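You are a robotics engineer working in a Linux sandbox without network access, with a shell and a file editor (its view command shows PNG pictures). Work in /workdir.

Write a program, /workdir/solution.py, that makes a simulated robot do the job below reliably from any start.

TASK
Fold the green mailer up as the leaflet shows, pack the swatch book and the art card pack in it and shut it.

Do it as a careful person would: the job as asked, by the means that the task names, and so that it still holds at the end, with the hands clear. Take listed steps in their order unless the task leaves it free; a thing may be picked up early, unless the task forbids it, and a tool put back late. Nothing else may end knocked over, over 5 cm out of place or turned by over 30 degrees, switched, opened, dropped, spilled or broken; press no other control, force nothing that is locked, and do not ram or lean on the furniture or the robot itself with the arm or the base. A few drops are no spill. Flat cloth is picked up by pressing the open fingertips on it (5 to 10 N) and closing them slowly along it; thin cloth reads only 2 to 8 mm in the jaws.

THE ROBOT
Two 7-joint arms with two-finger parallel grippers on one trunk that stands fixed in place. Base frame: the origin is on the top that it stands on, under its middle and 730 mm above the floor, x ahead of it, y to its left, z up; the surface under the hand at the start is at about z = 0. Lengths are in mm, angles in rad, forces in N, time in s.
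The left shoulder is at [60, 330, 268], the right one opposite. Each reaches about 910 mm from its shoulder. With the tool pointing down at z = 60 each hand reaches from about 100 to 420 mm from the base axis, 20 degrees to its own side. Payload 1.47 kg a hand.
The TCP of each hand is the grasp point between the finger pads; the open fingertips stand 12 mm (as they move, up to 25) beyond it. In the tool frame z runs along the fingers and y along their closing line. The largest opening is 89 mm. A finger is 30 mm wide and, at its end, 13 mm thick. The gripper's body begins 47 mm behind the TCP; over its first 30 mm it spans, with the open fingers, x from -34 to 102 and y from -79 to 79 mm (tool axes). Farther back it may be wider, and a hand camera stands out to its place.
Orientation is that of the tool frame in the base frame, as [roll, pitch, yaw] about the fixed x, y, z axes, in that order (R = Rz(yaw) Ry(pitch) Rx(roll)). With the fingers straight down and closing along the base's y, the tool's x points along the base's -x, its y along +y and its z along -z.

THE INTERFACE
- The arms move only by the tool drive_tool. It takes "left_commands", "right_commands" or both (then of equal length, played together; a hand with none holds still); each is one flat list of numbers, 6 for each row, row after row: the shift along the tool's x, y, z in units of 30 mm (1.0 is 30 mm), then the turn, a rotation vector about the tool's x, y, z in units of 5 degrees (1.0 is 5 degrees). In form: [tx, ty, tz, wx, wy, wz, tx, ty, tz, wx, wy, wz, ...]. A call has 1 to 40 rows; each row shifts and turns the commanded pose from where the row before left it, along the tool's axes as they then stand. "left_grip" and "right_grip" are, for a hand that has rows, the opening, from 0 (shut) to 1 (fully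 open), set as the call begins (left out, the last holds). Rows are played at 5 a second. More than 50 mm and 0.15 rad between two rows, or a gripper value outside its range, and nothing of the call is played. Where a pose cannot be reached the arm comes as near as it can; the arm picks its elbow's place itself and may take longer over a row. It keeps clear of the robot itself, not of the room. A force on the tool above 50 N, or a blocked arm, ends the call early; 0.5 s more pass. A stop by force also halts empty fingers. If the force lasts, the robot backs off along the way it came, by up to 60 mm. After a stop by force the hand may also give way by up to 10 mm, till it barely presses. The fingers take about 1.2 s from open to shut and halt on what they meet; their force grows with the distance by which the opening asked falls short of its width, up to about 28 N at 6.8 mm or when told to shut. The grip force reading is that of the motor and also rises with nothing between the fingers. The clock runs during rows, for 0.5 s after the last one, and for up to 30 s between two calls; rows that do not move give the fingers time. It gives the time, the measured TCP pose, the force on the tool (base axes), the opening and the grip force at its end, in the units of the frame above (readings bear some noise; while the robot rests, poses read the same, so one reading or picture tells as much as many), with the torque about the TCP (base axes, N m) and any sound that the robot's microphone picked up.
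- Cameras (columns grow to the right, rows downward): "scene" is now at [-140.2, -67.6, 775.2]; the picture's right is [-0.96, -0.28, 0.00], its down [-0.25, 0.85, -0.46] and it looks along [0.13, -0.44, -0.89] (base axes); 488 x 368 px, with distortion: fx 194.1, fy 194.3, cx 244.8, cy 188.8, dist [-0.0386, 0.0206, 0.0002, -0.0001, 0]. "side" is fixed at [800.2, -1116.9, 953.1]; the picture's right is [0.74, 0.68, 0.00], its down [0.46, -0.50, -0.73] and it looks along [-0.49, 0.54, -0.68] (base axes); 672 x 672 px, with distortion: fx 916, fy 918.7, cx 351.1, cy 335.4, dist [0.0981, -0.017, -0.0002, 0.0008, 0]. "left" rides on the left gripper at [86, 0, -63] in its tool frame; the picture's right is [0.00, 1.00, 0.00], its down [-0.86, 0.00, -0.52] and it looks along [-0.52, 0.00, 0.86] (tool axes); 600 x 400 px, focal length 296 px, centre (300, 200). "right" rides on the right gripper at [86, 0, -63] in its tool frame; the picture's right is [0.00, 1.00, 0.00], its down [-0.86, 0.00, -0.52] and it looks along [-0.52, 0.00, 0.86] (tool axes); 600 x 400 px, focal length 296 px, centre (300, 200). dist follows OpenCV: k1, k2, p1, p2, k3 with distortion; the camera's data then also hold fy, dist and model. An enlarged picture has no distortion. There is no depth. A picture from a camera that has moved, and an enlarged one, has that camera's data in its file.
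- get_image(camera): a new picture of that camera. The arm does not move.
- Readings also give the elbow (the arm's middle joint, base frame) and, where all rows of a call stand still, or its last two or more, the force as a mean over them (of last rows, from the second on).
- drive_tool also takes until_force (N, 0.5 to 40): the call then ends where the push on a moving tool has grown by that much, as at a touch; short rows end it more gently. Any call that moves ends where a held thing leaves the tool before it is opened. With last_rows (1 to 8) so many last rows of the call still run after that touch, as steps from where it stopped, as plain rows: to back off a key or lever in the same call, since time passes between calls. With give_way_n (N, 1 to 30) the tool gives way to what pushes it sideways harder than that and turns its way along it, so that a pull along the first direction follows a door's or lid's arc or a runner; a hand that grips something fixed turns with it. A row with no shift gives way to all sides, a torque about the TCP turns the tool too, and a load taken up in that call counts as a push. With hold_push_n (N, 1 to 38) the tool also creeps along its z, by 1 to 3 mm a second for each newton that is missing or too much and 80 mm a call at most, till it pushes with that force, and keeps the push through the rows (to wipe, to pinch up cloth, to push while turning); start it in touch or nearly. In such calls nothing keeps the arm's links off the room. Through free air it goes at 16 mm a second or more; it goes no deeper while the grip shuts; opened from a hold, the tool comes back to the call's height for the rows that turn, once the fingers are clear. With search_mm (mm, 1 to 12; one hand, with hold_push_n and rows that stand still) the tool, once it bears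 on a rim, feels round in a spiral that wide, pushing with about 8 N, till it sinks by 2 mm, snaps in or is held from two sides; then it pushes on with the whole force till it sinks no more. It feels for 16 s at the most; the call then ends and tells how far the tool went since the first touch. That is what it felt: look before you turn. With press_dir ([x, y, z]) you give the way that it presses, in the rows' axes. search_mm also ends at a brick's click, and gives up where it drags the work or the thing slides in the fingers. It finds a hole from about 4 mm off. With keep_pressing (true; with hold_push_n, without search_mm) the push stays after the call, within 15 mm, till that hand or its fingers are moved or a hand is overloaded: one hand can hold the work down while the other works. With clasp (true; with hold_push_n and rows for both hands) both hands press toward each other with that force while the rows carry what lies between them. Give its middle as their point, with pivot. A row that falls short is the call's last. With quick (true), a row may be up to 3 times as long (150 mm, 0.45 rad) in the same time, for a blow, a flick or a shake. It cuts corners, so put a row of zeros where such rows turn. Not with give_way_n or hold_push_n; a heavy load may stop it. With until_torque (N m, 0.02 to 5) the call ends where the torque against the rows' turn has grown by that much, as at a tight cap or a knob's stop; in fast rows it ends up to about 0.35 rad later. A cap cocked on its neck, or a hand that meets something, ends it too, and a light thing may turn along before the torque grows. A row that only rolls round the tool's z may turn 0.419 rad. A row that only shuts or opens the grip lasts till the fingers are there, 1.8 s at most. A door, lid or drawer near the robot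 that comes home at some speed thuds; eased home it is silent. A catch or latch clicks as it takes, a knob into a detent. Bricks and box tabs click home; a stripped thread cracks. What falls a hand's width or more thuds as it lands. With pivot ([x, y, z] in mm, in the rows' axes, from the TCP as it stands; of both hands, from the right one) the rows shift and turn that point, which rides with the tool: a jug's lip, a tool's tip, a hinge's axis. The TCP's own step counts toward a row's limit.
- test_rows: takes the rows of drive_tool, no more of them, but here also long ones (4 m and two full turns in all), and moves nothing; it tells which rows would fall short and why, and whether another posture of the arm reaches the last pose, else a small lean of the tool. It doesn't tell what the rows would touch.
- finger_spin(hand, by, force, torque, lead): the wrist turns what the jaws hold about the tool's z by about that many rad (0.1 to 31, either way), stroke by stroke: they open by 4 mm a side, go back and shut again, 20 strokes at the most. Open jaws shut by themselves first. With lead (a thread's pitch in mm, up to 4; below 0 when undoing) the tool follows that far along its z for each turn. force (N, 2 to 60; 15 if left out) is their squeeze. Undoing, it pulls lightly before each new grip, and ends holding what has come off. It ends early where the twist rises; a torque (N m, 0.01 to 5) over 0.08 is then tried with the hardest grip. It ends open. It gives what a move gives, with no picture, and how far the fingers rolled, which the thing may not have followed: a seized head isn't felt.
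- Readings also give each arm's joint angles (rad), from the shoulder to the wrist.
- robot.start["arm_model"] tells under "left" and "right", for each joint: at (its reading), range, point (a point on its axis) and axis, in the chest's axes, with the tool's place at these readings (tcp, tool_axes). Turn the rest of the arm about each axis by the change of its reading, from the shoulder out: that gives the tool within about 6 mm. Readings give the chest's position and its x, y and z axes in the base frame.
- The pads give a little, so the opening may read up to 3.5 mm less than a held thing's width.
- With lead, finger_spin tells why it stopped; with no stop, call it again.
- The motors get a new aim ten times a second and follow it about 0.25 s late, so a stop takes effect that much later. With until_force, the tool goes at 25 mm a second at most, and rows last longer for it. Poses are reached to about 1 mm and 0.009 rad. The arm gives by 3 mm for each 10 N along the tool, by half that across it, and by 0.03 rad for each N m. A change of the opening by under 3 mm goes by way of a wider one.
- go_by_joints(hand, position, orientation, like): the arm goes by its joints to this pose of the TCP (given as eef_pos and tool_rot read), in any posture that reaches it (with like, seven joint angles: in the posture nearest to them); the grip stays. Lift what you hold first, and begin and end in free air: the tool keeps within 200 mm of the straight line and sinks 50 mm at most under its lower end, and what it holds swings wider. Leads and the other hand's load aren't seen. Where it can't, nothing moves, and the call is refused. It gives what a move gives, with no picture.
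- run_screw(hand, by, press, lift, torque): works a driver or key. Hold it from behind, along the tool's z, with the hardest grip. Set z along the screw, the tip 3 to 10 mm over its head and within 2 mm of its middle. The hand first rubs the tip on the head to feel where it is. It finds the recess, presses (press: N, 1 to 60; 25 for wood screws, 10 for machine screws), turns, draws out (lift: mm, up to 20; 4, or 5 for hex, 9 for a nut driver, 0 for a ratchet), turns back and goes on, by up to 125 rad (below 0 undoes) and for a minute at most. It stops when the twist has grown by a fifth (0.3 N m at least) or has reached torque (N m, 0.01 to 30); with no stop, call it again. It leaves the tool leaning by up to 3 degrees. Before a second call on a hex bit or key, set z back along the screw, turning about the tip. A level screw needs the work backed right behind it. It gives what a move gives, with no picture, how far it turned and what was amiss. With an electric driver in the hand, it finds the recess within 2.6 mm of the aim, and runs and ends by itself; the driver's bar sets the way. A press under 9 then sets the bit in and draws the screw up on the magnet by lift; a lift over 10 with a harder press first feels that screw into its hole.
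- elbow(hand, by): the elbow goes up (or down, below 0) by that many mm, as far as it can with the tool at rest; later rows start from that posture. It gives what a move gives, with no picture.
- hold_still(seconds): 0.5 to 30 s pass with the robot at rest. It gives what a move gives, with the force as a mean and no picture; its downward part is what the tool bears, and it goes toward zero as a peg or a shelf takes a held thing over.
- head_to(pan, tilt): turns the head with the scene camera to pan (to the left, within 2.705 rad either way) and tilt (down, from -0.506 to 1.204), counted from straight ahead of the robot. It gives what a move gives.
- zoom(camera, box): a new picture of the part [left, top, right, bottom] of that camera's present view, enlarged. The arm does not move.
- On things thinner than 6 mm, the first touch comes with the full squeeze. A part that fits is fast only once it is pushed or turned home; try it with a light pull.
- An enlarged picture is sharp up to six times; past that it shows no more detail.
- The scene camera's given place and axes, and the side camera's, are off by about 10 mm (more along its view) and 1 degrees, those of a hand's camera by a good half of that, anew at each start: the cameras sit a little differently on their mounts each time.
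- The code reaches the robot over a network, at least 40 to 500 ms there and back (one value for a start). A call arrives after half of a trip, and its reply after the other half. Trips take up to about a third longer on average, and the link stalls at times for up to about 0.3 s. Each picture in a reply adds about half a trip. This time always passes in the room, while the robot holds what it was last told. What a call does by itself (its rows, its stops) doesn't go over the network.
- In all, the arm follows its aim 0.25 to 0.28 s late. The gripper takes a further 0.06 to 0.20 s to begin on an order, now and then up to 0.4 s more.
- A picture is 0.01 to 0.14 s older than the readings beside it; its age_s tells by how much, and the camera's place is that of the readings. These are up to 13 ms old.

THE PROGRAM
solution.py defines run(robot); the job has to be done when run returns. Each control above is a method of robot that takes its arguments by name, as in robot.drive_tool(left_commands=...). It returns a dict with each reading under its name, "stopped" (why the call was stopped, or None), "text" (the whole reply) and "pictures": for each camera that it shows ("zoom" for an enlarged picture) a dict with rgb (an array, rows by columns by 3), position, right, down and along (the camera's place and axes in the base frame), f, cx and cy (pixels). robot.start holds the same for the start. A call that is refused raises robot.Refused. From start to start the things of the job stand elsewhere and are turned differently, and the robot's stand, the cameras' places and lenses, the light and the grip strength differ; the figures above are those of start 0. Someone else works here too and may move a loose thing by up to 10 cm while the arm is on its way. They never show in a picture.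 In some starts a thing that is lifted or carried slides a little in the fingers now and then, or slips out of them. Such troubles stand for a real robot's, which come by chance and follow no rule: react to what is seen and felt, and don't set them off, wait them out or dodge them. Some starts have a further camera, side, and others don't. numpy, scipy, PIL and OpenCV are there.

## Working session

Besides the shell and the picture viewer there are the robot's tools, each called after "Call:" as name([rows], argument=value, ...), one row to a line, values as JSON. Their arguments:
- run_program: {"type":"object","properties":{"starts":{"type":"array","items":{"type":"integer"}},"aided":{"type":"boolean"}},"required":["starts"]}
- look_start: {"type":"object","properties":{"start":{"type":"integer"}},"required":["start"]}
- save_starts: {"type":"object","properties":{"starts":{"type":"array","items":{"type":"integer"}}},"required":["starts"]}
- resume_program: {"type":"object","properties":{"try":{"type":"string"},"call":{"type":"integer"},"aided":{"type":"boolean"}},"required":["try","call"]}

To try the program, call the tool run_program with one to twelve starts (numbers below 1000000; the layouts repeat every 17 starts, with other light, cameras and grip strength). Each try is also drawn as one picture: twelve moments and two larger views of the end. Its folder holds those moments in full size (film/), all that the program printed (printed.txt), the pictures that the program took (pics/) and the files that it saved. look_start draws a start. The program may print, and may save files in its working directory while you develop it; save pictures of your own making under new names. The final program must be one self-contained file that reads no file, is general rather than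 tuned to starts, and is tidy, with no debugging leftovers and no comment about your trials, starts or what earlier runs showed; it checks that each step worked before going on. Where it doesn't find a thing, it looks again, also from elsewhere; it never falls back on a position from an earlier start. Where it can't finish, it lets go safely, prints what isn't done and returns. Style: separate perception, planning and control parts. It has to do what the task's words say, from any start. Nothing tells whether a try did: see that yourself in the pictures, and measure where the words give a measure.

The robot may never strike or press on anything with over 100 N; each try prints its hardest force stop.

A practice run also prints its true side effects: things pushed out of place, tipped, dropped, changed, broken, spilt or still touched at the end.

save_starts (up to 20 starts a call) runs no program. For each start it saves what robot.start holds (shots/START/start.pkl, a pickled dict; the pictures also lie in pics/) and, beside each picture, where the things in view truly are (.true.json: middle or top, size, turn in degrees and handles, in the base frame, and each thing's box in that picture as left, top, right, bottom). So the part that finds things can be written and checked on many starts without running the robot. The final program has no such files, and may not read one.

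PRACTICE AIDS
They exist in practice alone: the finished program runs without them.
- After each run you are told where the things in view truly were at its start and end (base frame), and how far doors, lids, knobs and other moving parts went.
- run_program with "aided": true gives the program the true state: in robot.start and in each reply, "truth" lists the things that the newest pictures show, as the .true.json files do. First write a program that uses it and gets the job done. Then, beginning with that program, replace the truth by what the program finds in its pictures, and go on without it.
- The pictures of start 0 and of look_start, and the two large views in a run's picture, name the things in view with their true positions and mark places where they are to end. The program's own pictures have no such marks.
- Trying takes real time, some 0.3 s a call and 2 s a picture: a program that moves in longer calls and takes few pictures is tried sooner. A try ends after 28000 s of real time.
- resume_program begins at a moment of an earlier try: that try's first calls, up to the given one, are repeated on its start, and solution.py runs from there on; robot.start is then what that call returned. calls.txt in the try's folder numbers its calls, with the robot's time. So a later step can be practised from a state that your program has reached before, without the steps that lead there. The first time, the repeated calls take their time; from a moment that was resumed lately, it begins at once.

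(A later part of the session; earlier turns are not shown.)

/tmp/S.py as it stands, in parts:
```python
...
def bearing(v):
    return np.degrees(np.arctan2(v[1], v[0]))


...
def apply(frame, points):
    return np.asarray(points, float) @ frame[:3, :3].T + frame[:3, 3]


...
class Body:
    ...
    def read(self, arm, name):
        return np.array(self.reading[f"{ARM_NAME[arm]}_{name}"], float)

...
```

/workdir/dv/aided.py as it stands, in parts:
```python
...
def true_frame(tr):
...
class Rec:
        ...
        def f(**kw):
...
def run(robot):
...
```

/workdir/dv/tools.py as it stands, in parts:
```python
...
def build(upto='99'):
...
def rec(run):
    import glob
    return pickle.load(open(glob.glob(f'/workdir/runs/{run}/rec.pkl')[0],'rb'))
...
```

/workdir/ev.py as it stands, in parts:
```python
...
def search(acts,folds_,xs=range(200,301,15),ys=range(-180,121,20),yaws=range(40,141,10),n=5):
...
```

```bash
cd /workdir && export OMP_NUM_THREADS=1 OPENBLAS_NUM_THREADS=1 && sed -i 's/^BASE_PRESSES = .*/BASE_PRESSES = pressing((-26, 34, CARD), 170, 135, 8), pressing((-27, 34, CARD), 190, 180, 14)/' src/32_ways.py && time STOP=raise LIM=-3 EX=-15 WHY=1 python3 dv/dry.py 0 4 9 11 13 15 16 6 | grep -v "wide=-[0-9]*[lr]\[[-0-9,]*\] $"; sh mk dv/aided.py
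```

```text
0 put the things aside 1 -23
  from [359. 188. 381.] to [  22. -124.  140.] [-0.2  0.1 -1. ] x [-0.3  0.9  0.2]
  own -17 {'lim': (-14, 27), 'stand': (20, 27), 'q4': (18, 27), 'other': (-17, 6)} 28 hand {'mast': 15, 'other': 11} swing -636
  own -17 {'lim': (-14, 28), 'stand': (20, 28), 'q4': (18, 28), 'other': (-17, 7)} 29 hand {'mast': 15, 'other': 11} swing -636
  own -17 {'lim': (-8, 29), 'mast': (10, 0), 'stand': (19, 28), 'q4': (18, 29), 'other': (-17, 8)} 30 hand {'mast': -6, 'other': 11} swing -16
4 raise the front wall 1 -22
  from [359. 188. 381.] to [151.  68.  94.] [ 0.  0. -1.] x [ 0.2 -1.   0. ]
  own -42 {'mast': (-20, 24), 'own': (-42, 12)} 34 hand {} swing -17
  own -37 {'mast': (-18, 26), 'own': (-37, 14)} 36 hand {'other': -1} swing -83
  own -37 {'mast': (-18, 26), 'own': (-37, 14)} 36 hand {'other': -1} swing -83
 0 put the things aside     plan=-23 arm=-17l[22,-124,30]other[ 1.  0.4 0.6 2.2 -0.  0.7 -2.8] 
 0 side 1 calls 67
 4 raise the front wall     plan=-22 arm=-12l[130,58,30]own[ 0.3 -0.3 1.2 2.9 0.7 0.5 -0.5] mast=-20l[117,14,67] 
 4 side 1 calls 52
 9 raise the front wall     leaf=-4r[355,-50,28] 
 9 side 1 calls 55
11 side 1 calls 50
13 raise the front wall     leaf=-4l[355,50,28] 
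13 side 1 calls 58
15 raise the front wall     leaf=-4r[355,-52,28] 
15 side -1 calls 77
16 side 1 calls 60
 6 side -1 calls 41
real	1m35.493s
user	2m46.394s
sys	0m9.774s
```

Call:
run_program(starts=[6,0,5,15,4,3], aided=true)

```text
start 6: the program ran to its end; ended at 361 s after 191 calls; force stops 2, the hardest at 50 N; side effects: mailer front is still touched; art cards is still touched; picture: runs/074_start6/film.png
truly, at the start (base frame, mm): green mailer middle [265.0, -9.0, 2.0], turned 92.0 degrees; swatch book middle [246.0, -392.0, 9.0], turned 88.0 degrees; green mailer inside top [261.0, -9.0, 3.0], turned 92.0 degrees; art card pack middle [262.0, 266.0, 9.0], turned 38.0 degrees; green mailer right front ear middle [344.0, 104.0, 2.0], turned to -0.0 degrees (shut 90.0, open 0.0); green mailer front wall middle [349.0, -5.0, 2.0], turned to -0.0 degrees (shut 90.0, open 0.0); green mailer right outer wall middle [260.0, 110.0, 2.0], turned to -0.0 degrees (shut 90.0, open 0.0); green mailer right wall top middle [259.0, 144.0, 2.0], turned to 0.0 degrees (shut 90.0, open 0.0); green mailer right inner wall middle [257.0, 177.0, 2.0], turned to 0.0 degrees (shut 90.0, open 0.0); green mailer left front ear middle [353.0, -114.0, 2.0], turned to -0.0 degrees (shut 90.0, open 0.0); green mailer left inner wall middle [273.0, -195.0, 2.0], turned to 0.0 degrees (shut 90.0, open 0.0); green mailer right back ear middle [178.0, 96.0, 2.0], turned to 0.0 degrees (shut 90.0, open 0.0); green mailer left wall top middle [272.0, -161.0, 2.0], turned to 0.0 degrees (shut 90.0, open 0.0); green mailer back wall middle [181.0, -12.0, 2.0], turned to -0.0 degrees (shut 90.0, open 0.0); green mailer left outer wall middle [271.0, -128.0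, 2.0], turned to -0.0 degrees (shut 90.0, open 0.0); green mailer left back ear middle [187.0, -121.0, 2.0], turned to 0.0 degrees (shut 90.0, open 0.0)
truly, at the end (base frame, mm): green mailer middle [213.0, -11.0, 2.0], turned 105.0 degrees; swatch book middle [246.0, -392.0, 9.0], turned 88.0 degrees; green mailer inside top [209.0, -12.0, 4.0], turned 105.0 degrees; art card pack middle [254.0, -290.0, 9.0], turned 180.0 degrees; green mailer front wall middle [266.0, 4.0, 33.0], turned to 87.2 degrees (shut 90.0, open 0.0); green mailer right front ear middle [238.0, 109.0, 31.0], turned to -1.0 degrees (shut 90.0, open 0.0); green mailer left inner wall middle [262.0, -190.0, 3.0], turned to -0.0 degrees (shut 90.0, open 0.0); green mailer right outer wall middle [182.0, 104.0, 2.0], turned to 0.4 degrees (shut 90.0, open 0.0); green mailer left wall top middle [253.0, -158.0, 3.0], turned to -0.0 degrees (shut 90.0, open 0.0); green mailer right wall top middle [173.0, 137.0, 2.0], turned to -0.3 degrees (shut 90.0, open 0.0); green mailer back wall middle [153.0, -27.0, 31.0], turned to 74.1 degrees (shut 90.0, open 0.0); green mailer right back ear middle [119.0, 75.0, 27.0], turned to -16.3 degrees (shut 90.0, open 0.0); green mailer left front ear middle [266.0, -85.0, 33.0], turned to 88.4 degrees (shut 90.0, open 0.0); green mailer right inner wall middle [164.0, 169.0, 2.0], turned to 0.3 degrees (shut 90.0, open 0.0); green mailer left outer wall middle [244.0, -126.0, 3.0], turned to 0.1 degrees (shut 90.0, open 0.0); green mailer right lid wing middle [104.0, 63.0, 111.0], turned to 0.1 degrees (shut 90.0, open 0.0)
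truly, parts that move: green mailer right front ear turns from 90 (shut) to 0 (open) degrees: -0 at the start, -2.6 to -0 on the way, -1 at the end; green mailer front wall turns from 90 (shut) to 0 (open) degrees: -0 at the start, -0 to 137.7 on the way, 87.2 at the end; green mailer right outer wall turns from 90 (shut) to 0 (open) degrees: -0 at the start, -0 to 0.9 on the way, 0.4 at the end; green mailer right wall top turns from 90 (shut) to 0 (open) degrees: 0 at the start, -0.6 to 0 on the way, -0.3 at the end; green mailer right inner wall turns from 90 (shut) to 0 (open) degrees: 0 at the start, 0 to 0.6 on the way, 0.3 at the end; green mailer left front ear turns from 90 (shut) to 0 (open) degrees: -0 at the start, -2.6 to 169.6 on the way, 88.4 at the end; green mailer left inner wall turns from 90 (shut) to 0 (open) degrees: 0 at the start, 0 to 0 on the way, -0 at the end; green mailer right back ear turns from 90 (shut) to 0 (open) degrees: 0 at the start, -36.4 to 0.2 on the way, -16.3 at the end
7 TROUBLE stopped in row 4 (right hand): the force on the tool passed its limit at 50 N (the reading
7 TROUBLE stopped in row 4 (right hand): the force on the tool passed its limit at 50 N (the reading
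683s 191 calls {'go_by_joints': 145, 'head_to': 7, 'get_image': 17, 'zoom': 62, 'drive_tool': 412}

start 0: the program ran to its end; ended at 62 s after 41 calls; force stops 0; side effects: none; picture: runs/074_start0/film.png
truly, at the start (base frame, mm): green mailer middle [239.0, -383.0, 2.0], turned 114.0 degrees; swatch book middle [101.0, -643.0, 9.0], turned -60.0 degrees; green mailer inside top [235.0, -384.0, 3.0], turned 114.0 degrees; art card pack middle [17.0, -121.0, 9.0], turned 112.0 degrees; green mailer left lid wing middle [125.0, -541.0, 2.0], turned to 0.0 degrees (shut 90.0, open 0.0); green mailer tuck flap middle [13.0, -482.0, 2.0], turned to -0.0 degrees (shut 90.0, open 0.0); green mailer left back ear middle [207.0, -516.0, 2.0], turned to 0.0 degrees (shut 90.0, open 0.0); green mailer lid middle [86.0, -450.0, 2.0], turned to -0.0 degrees (shut 90.0, open 0.0); green mailer right front ear middle [271.0, -250.0, 2.0], turned to -0.0 degrees (shut 90.0, open 0.0); green mailer left inner wall middle [314.0, -553.0, 2.0], turned to 0.0 degrees (shut 90.0, open 0.0); green mailer left wall top middle [301.0, -523.0, 2.0], turned to 0.0 degrees (shut 90.0, open 0.0); green mailer left outer wall middle [287.0, -492.0, 2.0], turned to -0.0 degrees (shut 90.0, open 0.0); green mailer back wall middle [161.0, -417.0, 2.0], turned to -0.0 degrees (shut 90.0, open 0.0); green mailer front wall middle [316.0, -349.0, 2.0], turned to 0.0 degrees (shut 90.0, open 0.0); mailer leaflet middle [-201.0, -443.0, 133.0], turned 88.0 degrees; green mailer right inner wall middle [164.0, -213.0, 2.0], turned to 0.0 degrees (shut 90.0, open 0.0)
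truly, at the end (base frame, mm): green mailer middle [239.0, -383.0, 2.0], turned 114.0 degrees; swatch book middle [101.0, -643.0, 9.0], turned -60.0 degrees; green mailer inside top [235.0, -384.0, 3.0], turned 114.0 degrees; art card pack middle [17.0, -121.0, 9.0], turned 112.0 degrees; green mailer right inner wall middle [164.0, -213.0, 2.0], turned to 0.0 degrees (shut 90.0, open 0.0); green mailer right wall top middle [177.0, -243.0, 2.0], turned to 0.0 degrees (shut 90.0, open 0.0); green mailer right back ear middle [119.0, -317.0, 2.0], turned to 0.0 degrees (shut 90.0, open 0.0); green mailer right outer wall middle [191.0, -274.0, 2.0], turned to -0.0 degrees (shut 90.0, open 0.0); green mailer right lid wing middle [45.0, -360.0, 2.0], turned to 0.0 degrees (shut 90.0, open 0.0); green mailer right front ear middle [271.0, -250.0, 2.0], turned to -0.0 degrees (shut 90.0, open 0.0); green mailer back wall middle [161.0, -417.0, 2.0], turned to -0.0 degrees (shut 90.0, open 0.0); green mailer lid middle [86.0, -450.0, 2.0], turned to -0.0 degrees (shut 90.0, open 0.0); mailer leaflet middle [-201.0, -443.0, 133.0], turned 88.0 degrees; green mailer tuck flap middle [13.0, -482.0, 2.0], turned to -0.0 degrees (shut 90.0, open 0.0); green mailer front wall middle [316.0, -349.0, 2.0], turned to 0.0 degrees (shut 90.0, open 0.0)
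truly, parts that move: green mailer left lid wing turns from 90 (shut) to 0 (open) degrees: 0 at the start, 0 to 0 on the way, 0 at the end; green mailer tuck flap turns from 90 (shut) to 0 (open) degrees: -0 at the start, -0 to -0 on the way, -0 at the end; green mailer left back ear turns from 90 (shut) to 0 (open) degrees: 0 at the start, 0 to 0 on the way, 0 at the end; green mailer lid turns from 90 (shut) to 0 (open) degrees: -0 at the start, -0 to -0 on the way, -0 at the end; green mailer right front ear turns from 90 (shut) to 0 (open) degrees: -0 at the start, -0 to -0 on the way, -0 at the end; green mailer left inner wall turns from 90 (shut) to 0 (open) degrees: 0 at the start, 0 to 0 on the way, 0 at the end; green mailer left wall top turns from 90 (shut) to 0 (open) degrees: 0 at the start, 0 to 0 on the way, 0 at the end; green mailer left outer wall turns from 90 (shut) to 0 (open) degrees: -0 at the start, -0 to -0 on the way, -0 at the end
1 TROUBLE the left hand was stopped again and again
1 TROUBLE the left hand was stopped again and again
108s 41 calls {'go_by_joints': 28, 'drive_tool': 26, 'head_to': 7, 'get_image': 9, 'zoom': 12}

start 5: the program ran to its end; ended at 459 s after 211 calls; force stops 2, the hardest at 59 N; side effects: mailer front is still touched; art cards is still touched; picture: runs/074_start5/film.png
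truly, at the start (base frame, mm): green mailer middle [178.0, 62.0, 2.0], turned 126.0 degrees; swatch book middle [309.0, 343.0, 9.0], turned -54.0 degrees; green mailer inside top [175.0, 59.0, 3.0], turned 126.0 degrees; art card pack middle [288.0, -306.0, 9.0], turned -143.0 degrees; mailer leaflet middle [491.0, 12.0, 133.0], turned -97.0 degrees; green mailer left inner wall middle [287.0, -89.0, 2.0], turned to 0.0 degrees (shut 90.0, open 0.0); green mailer left front ear middle [309.0, 22.0, 2.0], turned to -0.0 degrees (shut 90.0, open 0.0); green mailer left wall top middle [268.0, -62.0, 2.0], turned to 0.0 degrees (shut 90.0, open 0.0); green mailer left outer wall middle [248.0, -35.0, 2.0], turned to -0.0 degrees (shut 90.0, open 0.0); green mailer front wall middle [246.0, 111.0, 2.0], turned to 0.0 degrees (shut 90.0, open 0.0); green mailer right front ear middle [181.0, 198.0, 2.0], turned to -0.0 degrees (shut 90.0, open 0.0); green mailer left back ear middle [175.0, -75.0, 2.0], turned to 0.0 degrees (shut 90.0, open 0.0); green mailer right outer wall middle [108.0, 158.0, 2.0], turned to -0.0 degrees (shut 90.0, open 0.0); green mailer right wall top middle [88.0, 185.0, 2.0], turned to 0.0 degrees (shut 90.0, open 0.0); green mailer right inner wall middle [69.0, 212.0, 2.0], turned to 0.0 degrees (shut 90.0, open 0.0); green mailer left lid wing middle [100.0, -117.0, 2.0], turned to 0.0 degrees (shut 90.0, open 0.0)
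truly, at the end (base frame, mm): green mailer middle [215.0, 10.0, 2.0], turned 75.0 degrees; swatch book middle [256.0, 365.0, 9.0], turned 0.0 degrees; green mailer inside top [211.0, 11.0, 4.0], turned 75.0 degrees; art card pack middle [255.0, 294.0, 8.0], turned 179.0 degrees; green mailer front wall middle [268.0, -4.0, 33.0], turned to 87.4 degrees (shut 90.0, open 0.0); green mailer left front ear middle [241.0, -109.0, 32.0], turned to -0.9 degrees (shut 90.0, open 0.0); green mailer right inner wall middle [263.0, 190.0, 3.0], turned to -0.0 degrees (shut 90.0, open 0.0); green mailer left outer wall middle [184.0, -105.0, 2.0], turned to 0.4 degrees (shut 90.0, open 0.0); green mailer right wall top middle [254.0, 158.0, 3.0], turned to -0.0 degrees (shut 90.0, open 0.0); green mailer left wall top middle [176.0, -137.0, 3.0], turned to -0.4 degrees (shut 90.0, open 0.0); green mailer back wall middle [156.0, 26.0, 31.0], turned to 76.1 degrees (shut 90.0, open 0.0); green mailer left back ear middle [120.0, -75.0, 28.0], turned to -21.1 degrees (shut 90.0, open 0.0); green mailer right front ear middle [267.0, 85.0, 33.0], turned to 87.6 degrees (shut 90.0, open 0.0); green mailer left inner wall middle [167.0, -169.0, 3.0], turned to 0.3 degrees (shut 90.0, open 0.0); green mailer right outer wall middle [246.0, 125.0, 2.0], turned to 0.4 degrees (shut 90.0, open 0.0); green mailer left lid wing middle [110.0, -64.0, 112.0], turned to 0.4 degrees (shut 90.0, open 0.0)
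truly, parts that move: green mailer left inner wall turns from 90 (shut) to 0 (open) degrees: 0 at the start, 0 to 0.7 on the way, 0.3 at the end; green mailer left front ear turns from 90 (shut) to 0 (open) degrees: -0 at the start, -2.5 to -0 on the way, -0.9 at the end; green mailer left wall top turns from 90 (shut) to 0 (open) degrees: 0 at the start, -0.6 to 0 on the way, -0.4 at the end; green mailer left outer wall turns from 90 (shut) to 0 (open) degrees: -0 at the start, -0.1 to 0.7 on the way, 0.4 at the end; green mailer front wall turns from 90 (shut) to 0 (open) degrees: 0 at the start, 0 to 137.9 on the way, 87.4 at the end; green mailer right front ear turns from 90 (shut) to 0 (open) degrees: -0 at the start, -2.5 to 167.4 on the way, 87.6 at the end; green mailer left back ear turns from 90 (shut) to 0 (open) degrees: 0 at the start, -42.1 to 0.4 on the way, -21.1 at the end; green mailer right outer wall turns from 90 (shut) to 0 (open) degrees: -0 at the start, -0 to 0.6 on the way, 0.4 at the end
7 TROUBLE stopped in row 4 (left hand): the force on the tool passed its limit at 59 N (the readings
7 TROUBLE stopped in row 4 (left hand): the force on the tool passed its limit at 58 N (the readings
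738s 211 calls {'go_by_joints': 166, 'head_to': 6, 'get_image': 25, 'zoom': 64, 'drive_tool': 436}

start 15: the program ran to its end; ended at 285 s after 147 calls; force stops 0; side effects: none; picture: runs/074_start15/film.png
truly, at the start (base frame, mm): green mailer middle [228.0, 437.0, 2.0], turned 77.0 degrees; swatch book middle [38.0, 677.0, 9.0], turned -161.0 degrees; green mailer inside top [224.0, 438.0, 3.0], turned 77.0 degrees; art card pack middle [88.0, 101.0, 9.0], turned 91.0 degrees; green mailer right lid wing middle [88.0, 572.0, 2.0], turned to 0.0 degrees (shut 90.0, open 0.0); green mailer right back ear middle [172.0, 562.0, 2.0], turned to 0.0 degrees (shut 90.0, open 0.0); green mailer left front ear middle [284.0, 312.0, 2.0], turned to -0.0 degrees (shut 90.0, open 0.0); green mailer right inner wall middle [271.0, 618.0, 2.0], turned to 0.0 degrees (shut 90.0, open 0.0); green mailer right wall top middle [263.0, 586.0, 2.0], turned to 0.0 degrees (shut 90.0, open 0.0); green mailer tuck flap middle [-12.0, 494.0, 2.0], turned to -0.0 degrees (shut 90.0, open 0.0); green mailer lid middle [65.0, 475.0, 2.0], turned to -0.0 degrees (shut 90.0, open 0.0); green mailer right outer wall middle [256.0, 553.0, 2.0], turned to -0.0 degrees (shut 90.0, open 0.0); green mailer left inner wall middle [185.0, 256.0, 2.0], turned to 0.0 degrees (shut 90.0, open 0.0); green mailer left wall top middle [193.0, 288.0, 2.0], turned to 0.0 degrees (shut 90.0, open 0.0); green mailer back wall middle [146.0, 456.0, 2.0], turned to -0.0 degrees (shut 90.0, open 0.0)
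truly, at the end (base frame, mm): green mailer middle [226.0, 11.0, 2.0], turned 32.0 degrees; swatch book middle [38.0, 677.0, 9.0], turned -161.0 degrees; green mailer inside top [224.0, 14.0, 3.0], turned 32.0 degrees; art card pack middle [255.0, -291.0, 9.0], turned 0.0 degrees; green mailer right front ear middle [352.0, 14.0, 29.0], turned to -1.2 degrees (shut 90.0, open 0.0); green mailer front wall middle [260.0, -44.0, 30.0], turned to 70.5 degrees (shut 90.0, open 0.0); green mailer left front ear middle [168.0, -101.0, 29.0], turned to -1.2 degrees (shut 90.0, open 0.0); green mailer back wall middle [181.0, 83.0, 2.0], turned to 0.1 degrees (shut 90.0, open 0.0); green mailer left back ear middle [90.0, 24.0, 2.0], turned to 0.2 degrees (shut 90.0, open 0.0); green mailer left outer wall middle [125.0, -52.0, 2.0], turned to 0.0 degrees (shut 90.0, open 0.0); green mailer left wall top middle [97.0, -70.0, 2.0], turned to 0.0 degrees (shut 90.0, open 0.0); green mailer left inner wall middle [68.0, -88.0, 2.0], turned to 0.0 degrees (shut 90.0, open 0.0); green mailer left lid wing middle [53.0, 100.0, 2.0], turned to 0.1 degrees (shut 90.0, open 0.0); green mailer lid middle [137.0, 153.0, 2.0], turned to -0.1 degrees (shut 90.0, open 0.0); green mailer right outer wall middle [327.0, 74.0, 2.0], turned to 0.0 degrees (shut 90.0, open 0.0); green mailer right wall top middle [356.0, 92.0, 2.0], turned to 0.1 degrees (shut 90.0, open 0.0)
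truly, parts that move: green mailer right lid wing turns from 90 (shut) to 0 (open) degrees: 0 at the start, 0 to 0.1 on the way, 0.1 at the end; green mailer right back ear turns from 90 (shut) to 0 (open) degrees: 0 at the start, 0 to 0.3 on the way, 0.3 at the end; green mailer left front ear turns from 90 (shut) to 0 (open) degrees: -0 at the start, -2.1 to 0.2 on the way, -1.2 at the end; green mailer right inner wall turns from 90 (shut) to 0 (open) degrees: 0 at the start, 0 to 0.4 on the way, 0.3 at the end; green mailer right wall top turns from 90 (shut) to 0 (open) degrees: 0 at the start, -0.1 to 0.6 on the way, 0.1 at the end; green mailer tuck flap turns from 90 (shut) to 0 (open) degrees: -0 at the start, -0 to -0 on the way, 0 at the end; green mailer lid turns from 90 (shut) to 0 (open) degrees: -0 at the start, -0.1 to -0 on the way, -0.1 at the end; green mailer right outer wall turns from 90 (shut) to 0 (open) degrees: -0 at the start, -0.1 to 0.2 on the way, 0 at the end
3 TROUBLE the left arm has no clear way
3 TROUBLE the left arm has no clear way
453s 147 calls {'go_by_joints': 90, 'drive_tool': 235, 'head_to': 11, 'get_image': 22, 'zoom': 54}

start 4: the program ran to its end; ended at 100 s after 56 calls; force stops 0; side effects: none; picture: runs/074_start4/film.png
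truly, at the start (base frame, mm): green mailer middle [75.0, -149.0, 2.0], turned -166.0 degrees; swatch book middle [200.0, -546.0, 9.0], turned 40.0 degrees; green mailer inside top [76.0, -153.0, 3.0], turned -166.0 degrees; art card pack middle [144.0, 44.0, 9.0], turned 12.0 degrees; green mailer left inner wall middle [256.0, -104.0, 2.0], turned to 0.0 degrees (shut 90.0, open 0.0); green mailer left wall top middle [223.0, -112.0, 2.0], turned to 0.0 degrees (shut 90.0, open 0.0); green mailer left outer wall middle [191.0, -120.0, 2.0], turned to -0.0 degrees (shut 90.0, open 0.0); green mailer left front ear middle [160.0, -42.0, 2.0], turned to -0.0 degrees (shut 90.0, open 0.0); green mailer left back ear middle [201.0, -204.0, 2.0], turned to 0.0 degrees (shut 90.0, open 0.0); green mailer tuck flap middle [135.0, -389.0, 2.0], turned to -0.0 degrees (shut 90.0, open 0.0)
truly, at the end (base frame, mm): green mailer middle [212.0, -56.0, 2.0], turned -167.0 degrees; swatch book middle [200.0, -546.0, 9.0], turned 40.0 degrees; green mailer inside top [212.0, -60.0, 3.0], turned -167.0 degrees; art card pack middle [255.0, 291.0, 9.0], turned 0.0 degrees; green mailer back wall middle [231.0, -139.0, 2.0], turned to 0.2 degrees (shut 90.0, open 0.0); green mailer left back ear middle [336.0, -112.0, 2.0], turned to 0.1 degrees (shut 90.0, open 0.0); green mailer left outer wall middle [327.0, -29.0, 1.0], turned to -1.1 degrees (shut 90.0, open 0.0); green mailer front wall middle [192.0, 26.0, 2.0], turned to 0.1 degrees (shut 90.0, open 0.0); green mailer left wall top middle [360.0, -21.0, 1.0], turned to -1.0 degrees (shut 90.0, open 0.0); green mailer lid middle [250.0, -219.0, 2.0], turned to 0.5 degrees (shut 90.0, open 0.0); green mailer left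 front ear middle [298.0, 49.0, 2.0], turned to 0.1 degrees (shut 90.0, open 0.0); green mailer right back ear middle [125.0, -162.0, 2.0], turned to 0.1 degrees (shut 90.0, open 0.0); green mailer left lid wing middle [347.0, -197.0, 2.0], turned to 0.1 degrees (shut 90.0, open 0.0); green mailer right outer wall middle [96.0, -83.0, 2.0], turned to -0.0 degrees (shut 90.0, open 0.0); green mailer left inner wall middle [393.0, -14.0, -1.0], turned to 0.0 degrees (shut 90.0, open 0.0); green mailer right front ear middle [87.0, 0.0, 2.0], turned to 0.0 degrees (shut 90.0, open 0.0)
truly, parts that move: green mailer left inner wall turns from 90 (shut) to 0 (open) degrees: 0 at the start, 0 to 0 on the way, 0 at the end; green mailer left wall top turns from 90 (shut) to 0 (open) degrees: 0 at the start, -1 to 0 on the way, -1 at the end; green mailer left outer wall turns from 90 (shut) to 0 (open) degrees: -0 at the start, -3.2 to -0 on the way, -1.1 at the end; green mailer left front ear turns from 90 (shut) to 0 (open) degrees: -0 at the start, -0 to 0.1 on the way, 0.1 at the end; green mailer left back ear turns from 90 (shut) to 0 (open) degrees: 0 at the start, 0 to 0.1 on the way, 0.1 at the end; green mailer tuck flap turns from 90 (shut) to 0 (open) degrees: -0 at the start, -0 to -0 on the way, 0 at the end; green mailer left lid wing turns from 90 (shut) to 0 (open) degrees: 0 at the start, 0 to 0.1 on the way, 0.1 at the end; green mailer lid turns from 90 (shut) to 0 (open) degrees: -0 at the start, -0 to 0.5 on the way, 0.5 at the end
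3 TROUBLE the left arm has no clear way
3 TROUBLE the left arm has no clear way
171s 56 calls {'go_by_joints': 36, 'drive_tool': 59, 'head_to': 6, 'get_image': 17, 'zoom': 26}

start 3: the program ran to its end; ended at 428 s after 216 calls; force stops 2, the hardest at 50 N; side effects: mailer front is still touched; art cards is still touched; picture: runs/074_start3/film.png
truly, at the start (base frame, mm): green mailer middle [265.0, -272.0, 2.0], turned 84.0 degrees; swatch book middle [247.0, -612.0, 9.0], turned -96.0 degrees; green mailer inside top [261.0, -271.0, 3.0], turned 84.0 degrees; art card pack middle [94.0, -49.0, 9.0], turned 80.0 degrees; green mailer right front ear middle [359.0, -173.0, 2.0], turned to -0.0 degrees (shut 90.0, open 0.0); green mailer right inner wall middle [285.0, -87.0, 2.0], turned to 0.0 degrees (shut 90.0, open 0.0); green mailer right wall top middle [281.0, -120.0, 2.0], turned to 0.0 degrees (shut 90.0, open 0.0); green mailer right outer wall middle [278.0, -154.0, 2.0], turned to -0.0 degrees (shut 90.0, open 0.0); green mailer front wall middle [349.0, -281.0, 2.0], turned to -0.0 degrees (shut 90.0, open 0.0); green mailer right back ear middle [194.0, -155.0, 2.0], turned to 0.0 degrees (shut 90.0, open 0.0); green mailer back wall middle [181.0, -263.0, 2.0], turned to -0.0 degrees (shut 90.0, open 0.0); green mailer left front ear middle [336.0, -389.0, 2.0], turned to -0.0 degrees (shut 90.0, open 0.0); green mailer right lid wing middle [109.0, -155.0, 2.0], turned to 0.0 degrees (shut 90.0, open 0.0); green mailer left outer wall middle [252.0, -390.0, 2.0], turned to -0.0 degrees (shut 90.0, open 0.0)
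truly, at the end (base frame, mm): green mailer middle [214.0, 11.0, 3.0], turned 75.0 degrees; swatch book middle [247.0, -612.0, 9.0], turned -96.0 degrees; green mailer inside top [210.0, 12.0, 4.0], turned 75.0 degrees; art card pack middle [255.0, 290.0, 8.0], turned 180.0 degrees; green mailer front wall middle [267.0, -4.0, 35.0], turned to 86.6 degrees (shut 90.0, open 0.0); green mailer left front ear middle [240.0, -109.0, 33.0], turned to -1.0 degrees (shut 90.0, open 0.0); green mailer right inner wall middle [262.0, 190.0, 4.0], turned to 0.0 degrees (shut 90.0, open 0.0); green mailer left outer wall middle [184.0, -104.0, 3.0], turned to 0.5 degrees (shut 90.0, open 0.0); green mailer right wall top middle [254.0, 158.0, 3.0], turned to 0.0 degrees (shut 90.0, open 0.0); green mailer left wall top middle [175.0, -137.0, 3.0], turned to -0.4 degrees (shut 90.0, open 0.0); green mailer back wall middle [154.0, 27.0, 31.0], turned to 74.8 degrees (shut 90.0, open 0.0); green mailer right front ear middle [266.0, 85.0, 35.0], turned to 89.8 degrees (shut 90.0, open 0.0); green mailer left back ear middle [120.0, -76.0, 27.0], turned to -17.9 degrees (shut 90.0, open 0.0); green mailer left inner wall middle [166.0, -169.0, 3.0], turned to 0.4 degrees (shut 90.0, open 0.0); green mailer right outer wall middle [245.0, 126.0, 3.0], turned to 0.0 degrees (shut 90.0, open 0.0); green mailer left lid wing middle [109.0, -65.0, 112.0], turned to 0.2 degrees (shut 90.0, open 0.0)
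truly, parts that move: green mailer right front ear turns from 90 (shut) to 0 (open) degrees: -0 at the start, -5.1 to 171.6 on the way, 89.8 at the end; green mailer right inner wall turns from 90 (shut) to 0 (open) degrees: 0 at the start, 0 to 0 on the way, 0 at the end; green mailer right wall top turns from 90 (shut) to 0 (open) degrees: 0 at the start, 0 to 0 on the way, 0 at the end; green mailer right outer wall turns from 90 (shut) to 0 (open) degrees: -0 at the start, -0 to 0.6 on the way, 0 at the end; green mailer front wall turns from 90 (shut) to 0 (open) degrees: -0 at the start, -0 to 137.8 on the way, 86.6 at the end; green mailer right back ear turns from 90 (shut) to 0 (open) degrees: 0 at the start, -39.7 to 157.6 on the way, 81.9 at the end; green mailer back wall turns from 90 (shut) to 0 (open) degrees: -0 at the start, -0 to 152.7 on the way, 74.8 at the end; green mailer left front ear turns from 90 (shut) to 0 (open) degrees: -0 at the start, -5.1 to -0 on the way, -1 at the end
7 TROUBLE stopped in row 4 (left hand): the force on the tool passed its limit at 50 N (the readings
7 TROUBLE stopped in row 4 (left hand): the force on the tool passed its limit at 50 N (the readings
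728s 216 calls {'drive_tool': 442, 'go_by_joints': 152, 'head_to': 7, 'get_image': 16, 'zoom': 66}
```

```bash
cd /workdir; sh lg 074 150; grep "roll the" runs/074_start5/log.txt | cut -c1-150 | head -12; grep "put the th" runs/074_start0/log.txt | cut -c1-260 | sed -n 1,12p
```

```text
runs/074_start0
0 @0 find the mailer and th F2 (239,-383,114)  
1 @14 put the things aside F1 (239,-383,114)  TROUBLE the left hand was stopped again and again
true (239,-383,114) 
1 @25 put the things aside F2 (239,-383,114)  TROUBLE the left hand was stopped again and again
true (239,-383,114) 
runs/074_start15
0 @0 find the mailer and th F1 (228,437,77)  
1 @14 put the things aside F2 (228,437,77)  
2 @31 bring the blank before F12 (227,5,29)  
3 @117 raise the front wall F34 (227,5,29) fr76 TROUBLE the left arm has no clear way
true (228,7,30) fr70
3 @142 raise the front wall F1 (227,5,29) fr76 TROUBLE the left arm has no clear way
true (227,9,31) fr70
runs/074_start3
0 @0 find the mailer and th F1 (265,-272,84)  
1 @15 put the things aside F1 (265,-272,84)  
2 @31 bring the blank before F10 (227,-2,100)  
3 @78 raise the front wall F31 (223,-2,101) fr71 
4 @103 crease the back wall F18 (264,-120,90) fr43 ba31 
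5 @129 stand the long walls u F31 (259,-121,91) fr70 ba85 li5 ber-19 
6 @162 fold the left ears in F7 (224,24,52) fr88 ba74 li5 bel82 fel90 ber-18 
7 @184 roll the left side in F3 (214,11,75) fr88 ba74 li5 bel82 fel90 ber-18 TROUBLE stopped in row 4 (left hand): the force on the tool passed its
true (214,11,75) fel90 fr88 bel82 ba74 li5 ber-18
7 @193 roll the left side in F5 (214,11,75) fr87 ba75 li5 bel82 fel90 ber-18 TROUBLE stopped in row 4 (left hand): the force on the tool passed its
true (214,11,75) fel90 fr87 bel82 ba75 li5 ber-18
runs/074_start4
0 @0 find the mailer and th F1 (75,-149,-166)  
1 @14 put the things aside F2 (75,-149,-166)  
2 @29 bring the blank before F6 (212,-56,-167)  
3 @41 raise the front wall F1 (212,-56,-167)  TROUBLE the left arm has no clear way
true (212,-56,-167) 
3 @46 raise the front wall F2 (212,-56,-167)  TROUBLE the left arm has no clear way
true (212,-56,-167) 
runs/074_start5
0 @0 find the mailer and th F1 (178,62,126)  
1 @13 put the things aside F2 (178,62,126)  
2 @44 bring the blank before F6 (212,2,123)  
3 @69 raise the front wall F29 (209,-2,119) fr70 
4 @95 crease the back wall F18 (263,-118,90) fr42 ba31 
5 @123 stand the long walls u F29 (258,-119,90) fr72 ba86 ber-22 
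6 @157 fold the left ears in F5 (224,25,52) fr88 ba76 bel83 fel88 ber-21 
7 @179 roll the left side in F6 (215,11,75) fr88 ba76 bel83 fel88 ber-21 TROUBLE stopped in row 4 (left hand): the force on the tool passed its lim
true (215,11,75) fr88 fel88 ber-21 bel83 ba76
7 @188 roll the left side in F7 (215,10,75) fr87 ba76 bel83 fel88 ber-21 TROUBLE stopped in row 4 (left hand): the force on the tool passed its lim
true (215,10,75) fr87 fel88 ber-21 bel83 ba76
runs/074_start6
0 @0 find the mailer and th F1 (265,-9,92)  
1 @13 put the things aside F2 (265,-9,92)  
2 @29 bring the blank before F6 (228,-2,93)  
3 @51 raise the front wall F31 (225,-1,95) fr70 
4 @75 crease the back wall F19 (265,119,90) fr43 ba31 
5 @102 stand the long walls u F30 (260,120,89) fr71 ba83 bel-18 
6 @137 fold the right ears in F2 (224,-26,128) fr88 ba74 bel-16 ber82 fer88 
7 @159 roll the right side in F7 (214,-10,105) fr88 ba74 bel-16 ber82 fer88 TROUBLE stopped in row 4 (right hand): the force on the tool passed its
true (215,-10,105) fer88 fr88 ber82 bel-16 ba74
7 @168 roll the right side in F5 (213,-11,105) fr87 ba74 bel-16 ber82 fer88 TROUBLE stopped in row 4 (right hand): the force on the tool passed its
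true (213,-11,105) fer88 fr87 ber82 bel-16 ba74
180 roll the left  drive r p[256, -53, 50] w3 F[0, 1, 0][0, 0, 0]  
183 roll the left  go_by l p[288, 268, 130] w0 F[0, 0, 0][1, 0, 1]  
184 roll the left  drive l p[287, 267, 97] w0 F[0, 0, -1][0, 0, 0]  
185 roll the left  drive l p[288, 267, 42] w0 F[-2, 0, 5][0, 1, 0] stopped in row 4 (left hand): the force on the tool passed i 
== 7 @179 roll the left side in F6 (215,11,75) fr88 ba76 bel83 fel88 ber-21 TROUBLE stopped in row 4 (left hand): the force on the tool passed its lim
189 roll the left  drive l p[327, 299, 107] w0 F[0, 0, 0][0, 0, 1]  
190 roll the left  drive r p[256, -53, 50] w44 F[1, 1, 1][0, 0, 0]  
191 roll the left  drive r p[255, -61, 125] w44 F[0, 0, 0][0, 0, 0]  
192 roll the left  go_by r p[359, -188, 381] w44 F[0, 1, 0][0, 0, 0]  
193 roll the left  drive l p[328, 298, 147] w0 F[0, 0, -1][0, 1, 0]  
194 roll the left  go_by l p[359, 188, 381] w0 F[0, 0, 1][0, 1, 0]  
198 roll the left  drive r p[359, -188, 500] w44 F[0, 1, 0][0, 0, 0]  
15 put the things go_by r p[359, -277, 490] w89 F[0, 0, 0][0, 0, 0]  
16 put the things go_by l p[22, -124, 155] w89 F[0, 0, 1][0, 0, 0]  
17 put the things drive l p[23, -124, 155] w72 F[0, 0, -1][0, 0, 0]  left hand out of reach, approached as far as the arm can: row 2 (row 2: the arm would meet the other arm; short by 0.0 mm and 0.07 rad)
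18 put the things drive l p[22, -123, 156] w72 F[0, 0, -1][0, -1, 0]  left hand out of reach, approached as far as the arm can: row 1 (row 1: the arm would meet the other arm; short by 1.0 mm and 0.07 rad)
19 put the things drive l p[22, -123, 155] w72 F[0, 0, 1][0, 0, 0]  left hand out of reach, approached as far as the arm can: row 1 (row 1: the arm would meet the other arm; short by 0.0 mm and 0.07 rad)
20 put the things drive l p[22, -123, 155] w72 F[0, 0, 0][0, 0, -1]  left hand out of reach, approached as far as the arm can: row 1 (row 1: the arm would meet the other arm; short by 0.0 mm and 0.07 rad)
21 put the things drive l p[22, -123, 155] w72 F[1, 0, -1][0, 0, 0]  left hand out of reach, approached as far as the arm can: row 1 (row 1: the arm would meet the other arm; short by 0.0 mm and 0.07 rad)
22 put the things drive l p[22, -123, 155] w72 F[0, 1, 0][0, 0, 0]  left hand out of reach, approached as far as the arm can: row 1 (row 1: the arm would meet the other arm; short by 1.0 mm and 0.07 rad)
== 1 @14 put the things aside F1 (239,-383,114)  TROUBLE the left hand was stopped again and again
26 put the things drive l p[22, -123, 155] w82 F[0, 0, 2][0, 0, 0]  
27 put the things drive l p[26, -125, 187] w82 F[-1, -1, 1][1, 0, 0]  left hand out of reach, approached as far as the arm can: row 4 (row 4: the arm would meet the other arm; short by 10.0 mm and 0.0 rad)
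28 put the things drive l p[26, -126, 187] w82 F[1, 0, 0][0, -1, 0]  left hand out of reach, approached as far as the arm can: row 1 (row 1: the arm would meet the other arm; short by 8.0 mm and 0.0 rad)
```

```bash
cd /workdir && export OMP_NUM_THREADS=1 OPENBLAS_NUM_THREADS=1 && cat > /tmp/a.py <<'E'
import sys,re; sys.path.insert(0,'/workdir/dv')
from tools import *
import numpy as np
S=build('59'); exec(open('/workdir/dv/aided.py').read(),S.__dict__)
for run in('074_start15','074_start3','074_start6','074_start4','074_start5'):
    R=rec(run); L=open(f'runs/{run}/log.txt').read().splitlines()
    ev=[e for e in R['events'] if e['kind'] in('survey','observe') and e['step'][:4] in('find','brin')]
    P={int(l.split()[0]):l for l in L if l[0]!='='}
    for a,b in zip(ev,ev[1:]):
        Fa,Fb=S.true_frame(a['truth']),S.true_frame(b['truth'])
        n=[k for k in range(a['call'],b['call']) if k in P and 'changed' in P[k] and 'bring' in P[k]]
        if not n: print('no touch'); continue
        p=lambda k:np.array(eval(re.search(r'p(\[.*?\])',P[k])[1]),float)
        k=n[0]; f=re.search(r'F(\[.*\])',P[k+2])[1]
        s0=S.apply(S.inv(Fa),p(k+1)); d=(p(k+2)-p(k+1))@Fa[:3,:3]; m=S.inv(Fa)@Fb
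        print(run[4:],'at',Fa[:2,3].round(),round(S.bearing(Fa[:3,0])),'spot',s0[:2].round(),'stroke',d[:2].round(),'moved',m[:2,3].round(),'turn',round(S.bearing(m[:3,0]),1),f[:40].split(' stop')[0])
E
python3 /tmp/a.py
```

```text
start15 at [228. 437.] 77 spot [205.  13.] stroke [-226.  -53.] moved [-90. -16.] turn -17.5 [-2, 5, 10][1, 0, -1]
start15 at [223. 345.] 59 spot [147.  43.] stroke [-194. -138.] moved [-67. -34.] turn -30.6 [1, 2, 4][-1, 0, 1]
start15 at [217. 270.] 29 spot [87. 34.] stroke [ -44. -143.] moved [-33. -63.] turn -33.7 [-1, 3, 5][0, 0, 0]
start15 at [218. 200.] -5 spot [-53. -30.] stroke [  55. -117.] moved [ 17. -28.] turn -13.9 [0, 0, 0][-2, 2, 6]
start15 at [232. 170.] -19 spot [-29. -53.] stroke [  74. -105.] moved [ 22. -24.] turn -9.8 [-2, 0, 0][-2, 1, 6]
start15 at [245. 140.] -29 spot [  2. -71.] stroke [ 67. -85.] moved [ 16. -15.] turn -5.7 [0, -1, 0][0, 3, 5]
start15 at [252. 119.] -34 spot [ 36. -92.] stroke [ 14. -28.] moved [ 3. -5.] turn -1.6 [0, 1, 0][1, 1, 7]
start3 at [ 265. -272.] 84 spot [-64. -24.] stroke [228.  61.] moved [137.  33.] turn 8.6 [-1, 0, 0][0, -2, 3]
start3 at [ 247. -132.] 93 spot [-66.  -7.] stroke [226.  24.] moved [87.  4.] turn 6.7 [1, -4, 9][0, 0, 0]
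start3 at [240. -46.] 99 spot [-19.  -5.] stroke [90. 15.] moved [24.  3.] turn 1.7 [0, -3, 8][-1, 1, 1]
start3 at [233. -23.] 101 spot [ 1. -2.] stroke [30.  7.] moved [10.  3.] turn 0.8 [0, -1, 3][0, 0, 1]
start6 at [265.  -9.] 92 spot [ -7. -25.] stroke [24. 88.] moved [ 4. 29.] turn 0.7 [3, 0, 5][0, 0, 0]
start6 at [237.  -6.] 93 spot [-3. -2.] stroke [14. 17.] moved [3. 6.] turn 0.2 [2, -1, 4][0, 1, 2]
start4 at [  75. -149.] -166 spot [-74.  19.] stroke [-228.  -82.] moved [-136.  -44.] turn 4.5 [0, 0, -1][-1, 0, 0]
start5 at [178.  62.] 126 spot [45. -6.] stroke [-160.   22.] moved [-48.   3.] turn -2.9 [0, 0, 0][0, 1, 6]
start5 at [204.  21.] 123 spot [-15.  -7.] stroke [-8. 15.] moved [-2.  4.] turn -0.6 [0, 0, 0][1, 2, 4]
```

```bash
cd /workdir && export OMP_NUM_THREADS=1 OPENBLAS_NUM_THREADS=1 && sed -i "s/Fa,Fb=S.true_frame(a\['truth'\]),S.true_frame(b\['truth'\])/Fa,Fb=[S.true_frame({n:e['truth'][n] for n in e['fresh']}) for e in(a,b)]/" /tmp/a.py && python3 /tmp/a.py | head -12; grep "bring" runs/074_start15/log.txt | grep -c go_by
```

```text
start15 at [228. 437.] 77 spot [205.  13.] stroke [-226.  -53.] moved [-138.   -4.] turn -13.9 [-2, 5, 10][1, 0, -1]
start15 at [200. 302.] 63 spot [199.  34.] stroke [-202. -125.] moved [-95. -30.] turn -17.9 [1, 2, 4][-1, 0, 1]
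start15 at [183. 204.] 45 spot [164.  32.] stroke [ -82. -125.] moved [-51. -41.] turn -14.9 [-1, 3, 5][0, 0, 0]
start15 at [176. 139.] 30 spot [ 6. 37.] stroke [ -22. -127.] moved [ -4. -51.] turn -0.4 [0, 0, 0][-2, 2, 6]
start15 at [198.  93.] 30 spot [ 9. 36.] stroke [ -29. -125.] moved [ -6. -51.] turn -0.0 [-2, 0, 0][-2, 1, 6]
start15 at [218.  46.] 30 spot [11. 29.] stroke [ -37. -102.] moved [ -8. -33.] turn -0.3 [0, -1, 0][0, 3, 5]
start15 at [228.  13.] 29 spot [6. 8.] stroke [-19. -25.] moved [-5. -7.] turn -0.2 [0, 1, 0][1, 1, 7]
start3 at [ 265. -272.] 84 spot [-64. -24.] stroke [228.  61.] moved [137.  33.] turn 8.6 [-1, 0, 0][0, -2, 3]
start3 at [ 247. -132.] 93 spot [-66.  -7.] stroke [226.  24.] moved [95.  4.] turn 5.2 [1, -4, 9][0, 0, 0]
start3 at [239. -37.] 98 spot [-27.  -5.] stroke [89. 17.] moved [26.  4.] turn 1.3 [0, -3, 8][-1, 1, 1]
start3 at [232. -12.] 99 spot [-9. -2.] stroke [30.  8.] moved [11.  3.] turn 0.6 [0, -1, 3][0, 0, 1]
start6 at [265.  -9.] 92 spot [ -7. -25.] stroke [24. 88.] moved [ 5. 31.] turn 0.6 [3, 0, 5][0, 0, 0]
18
```

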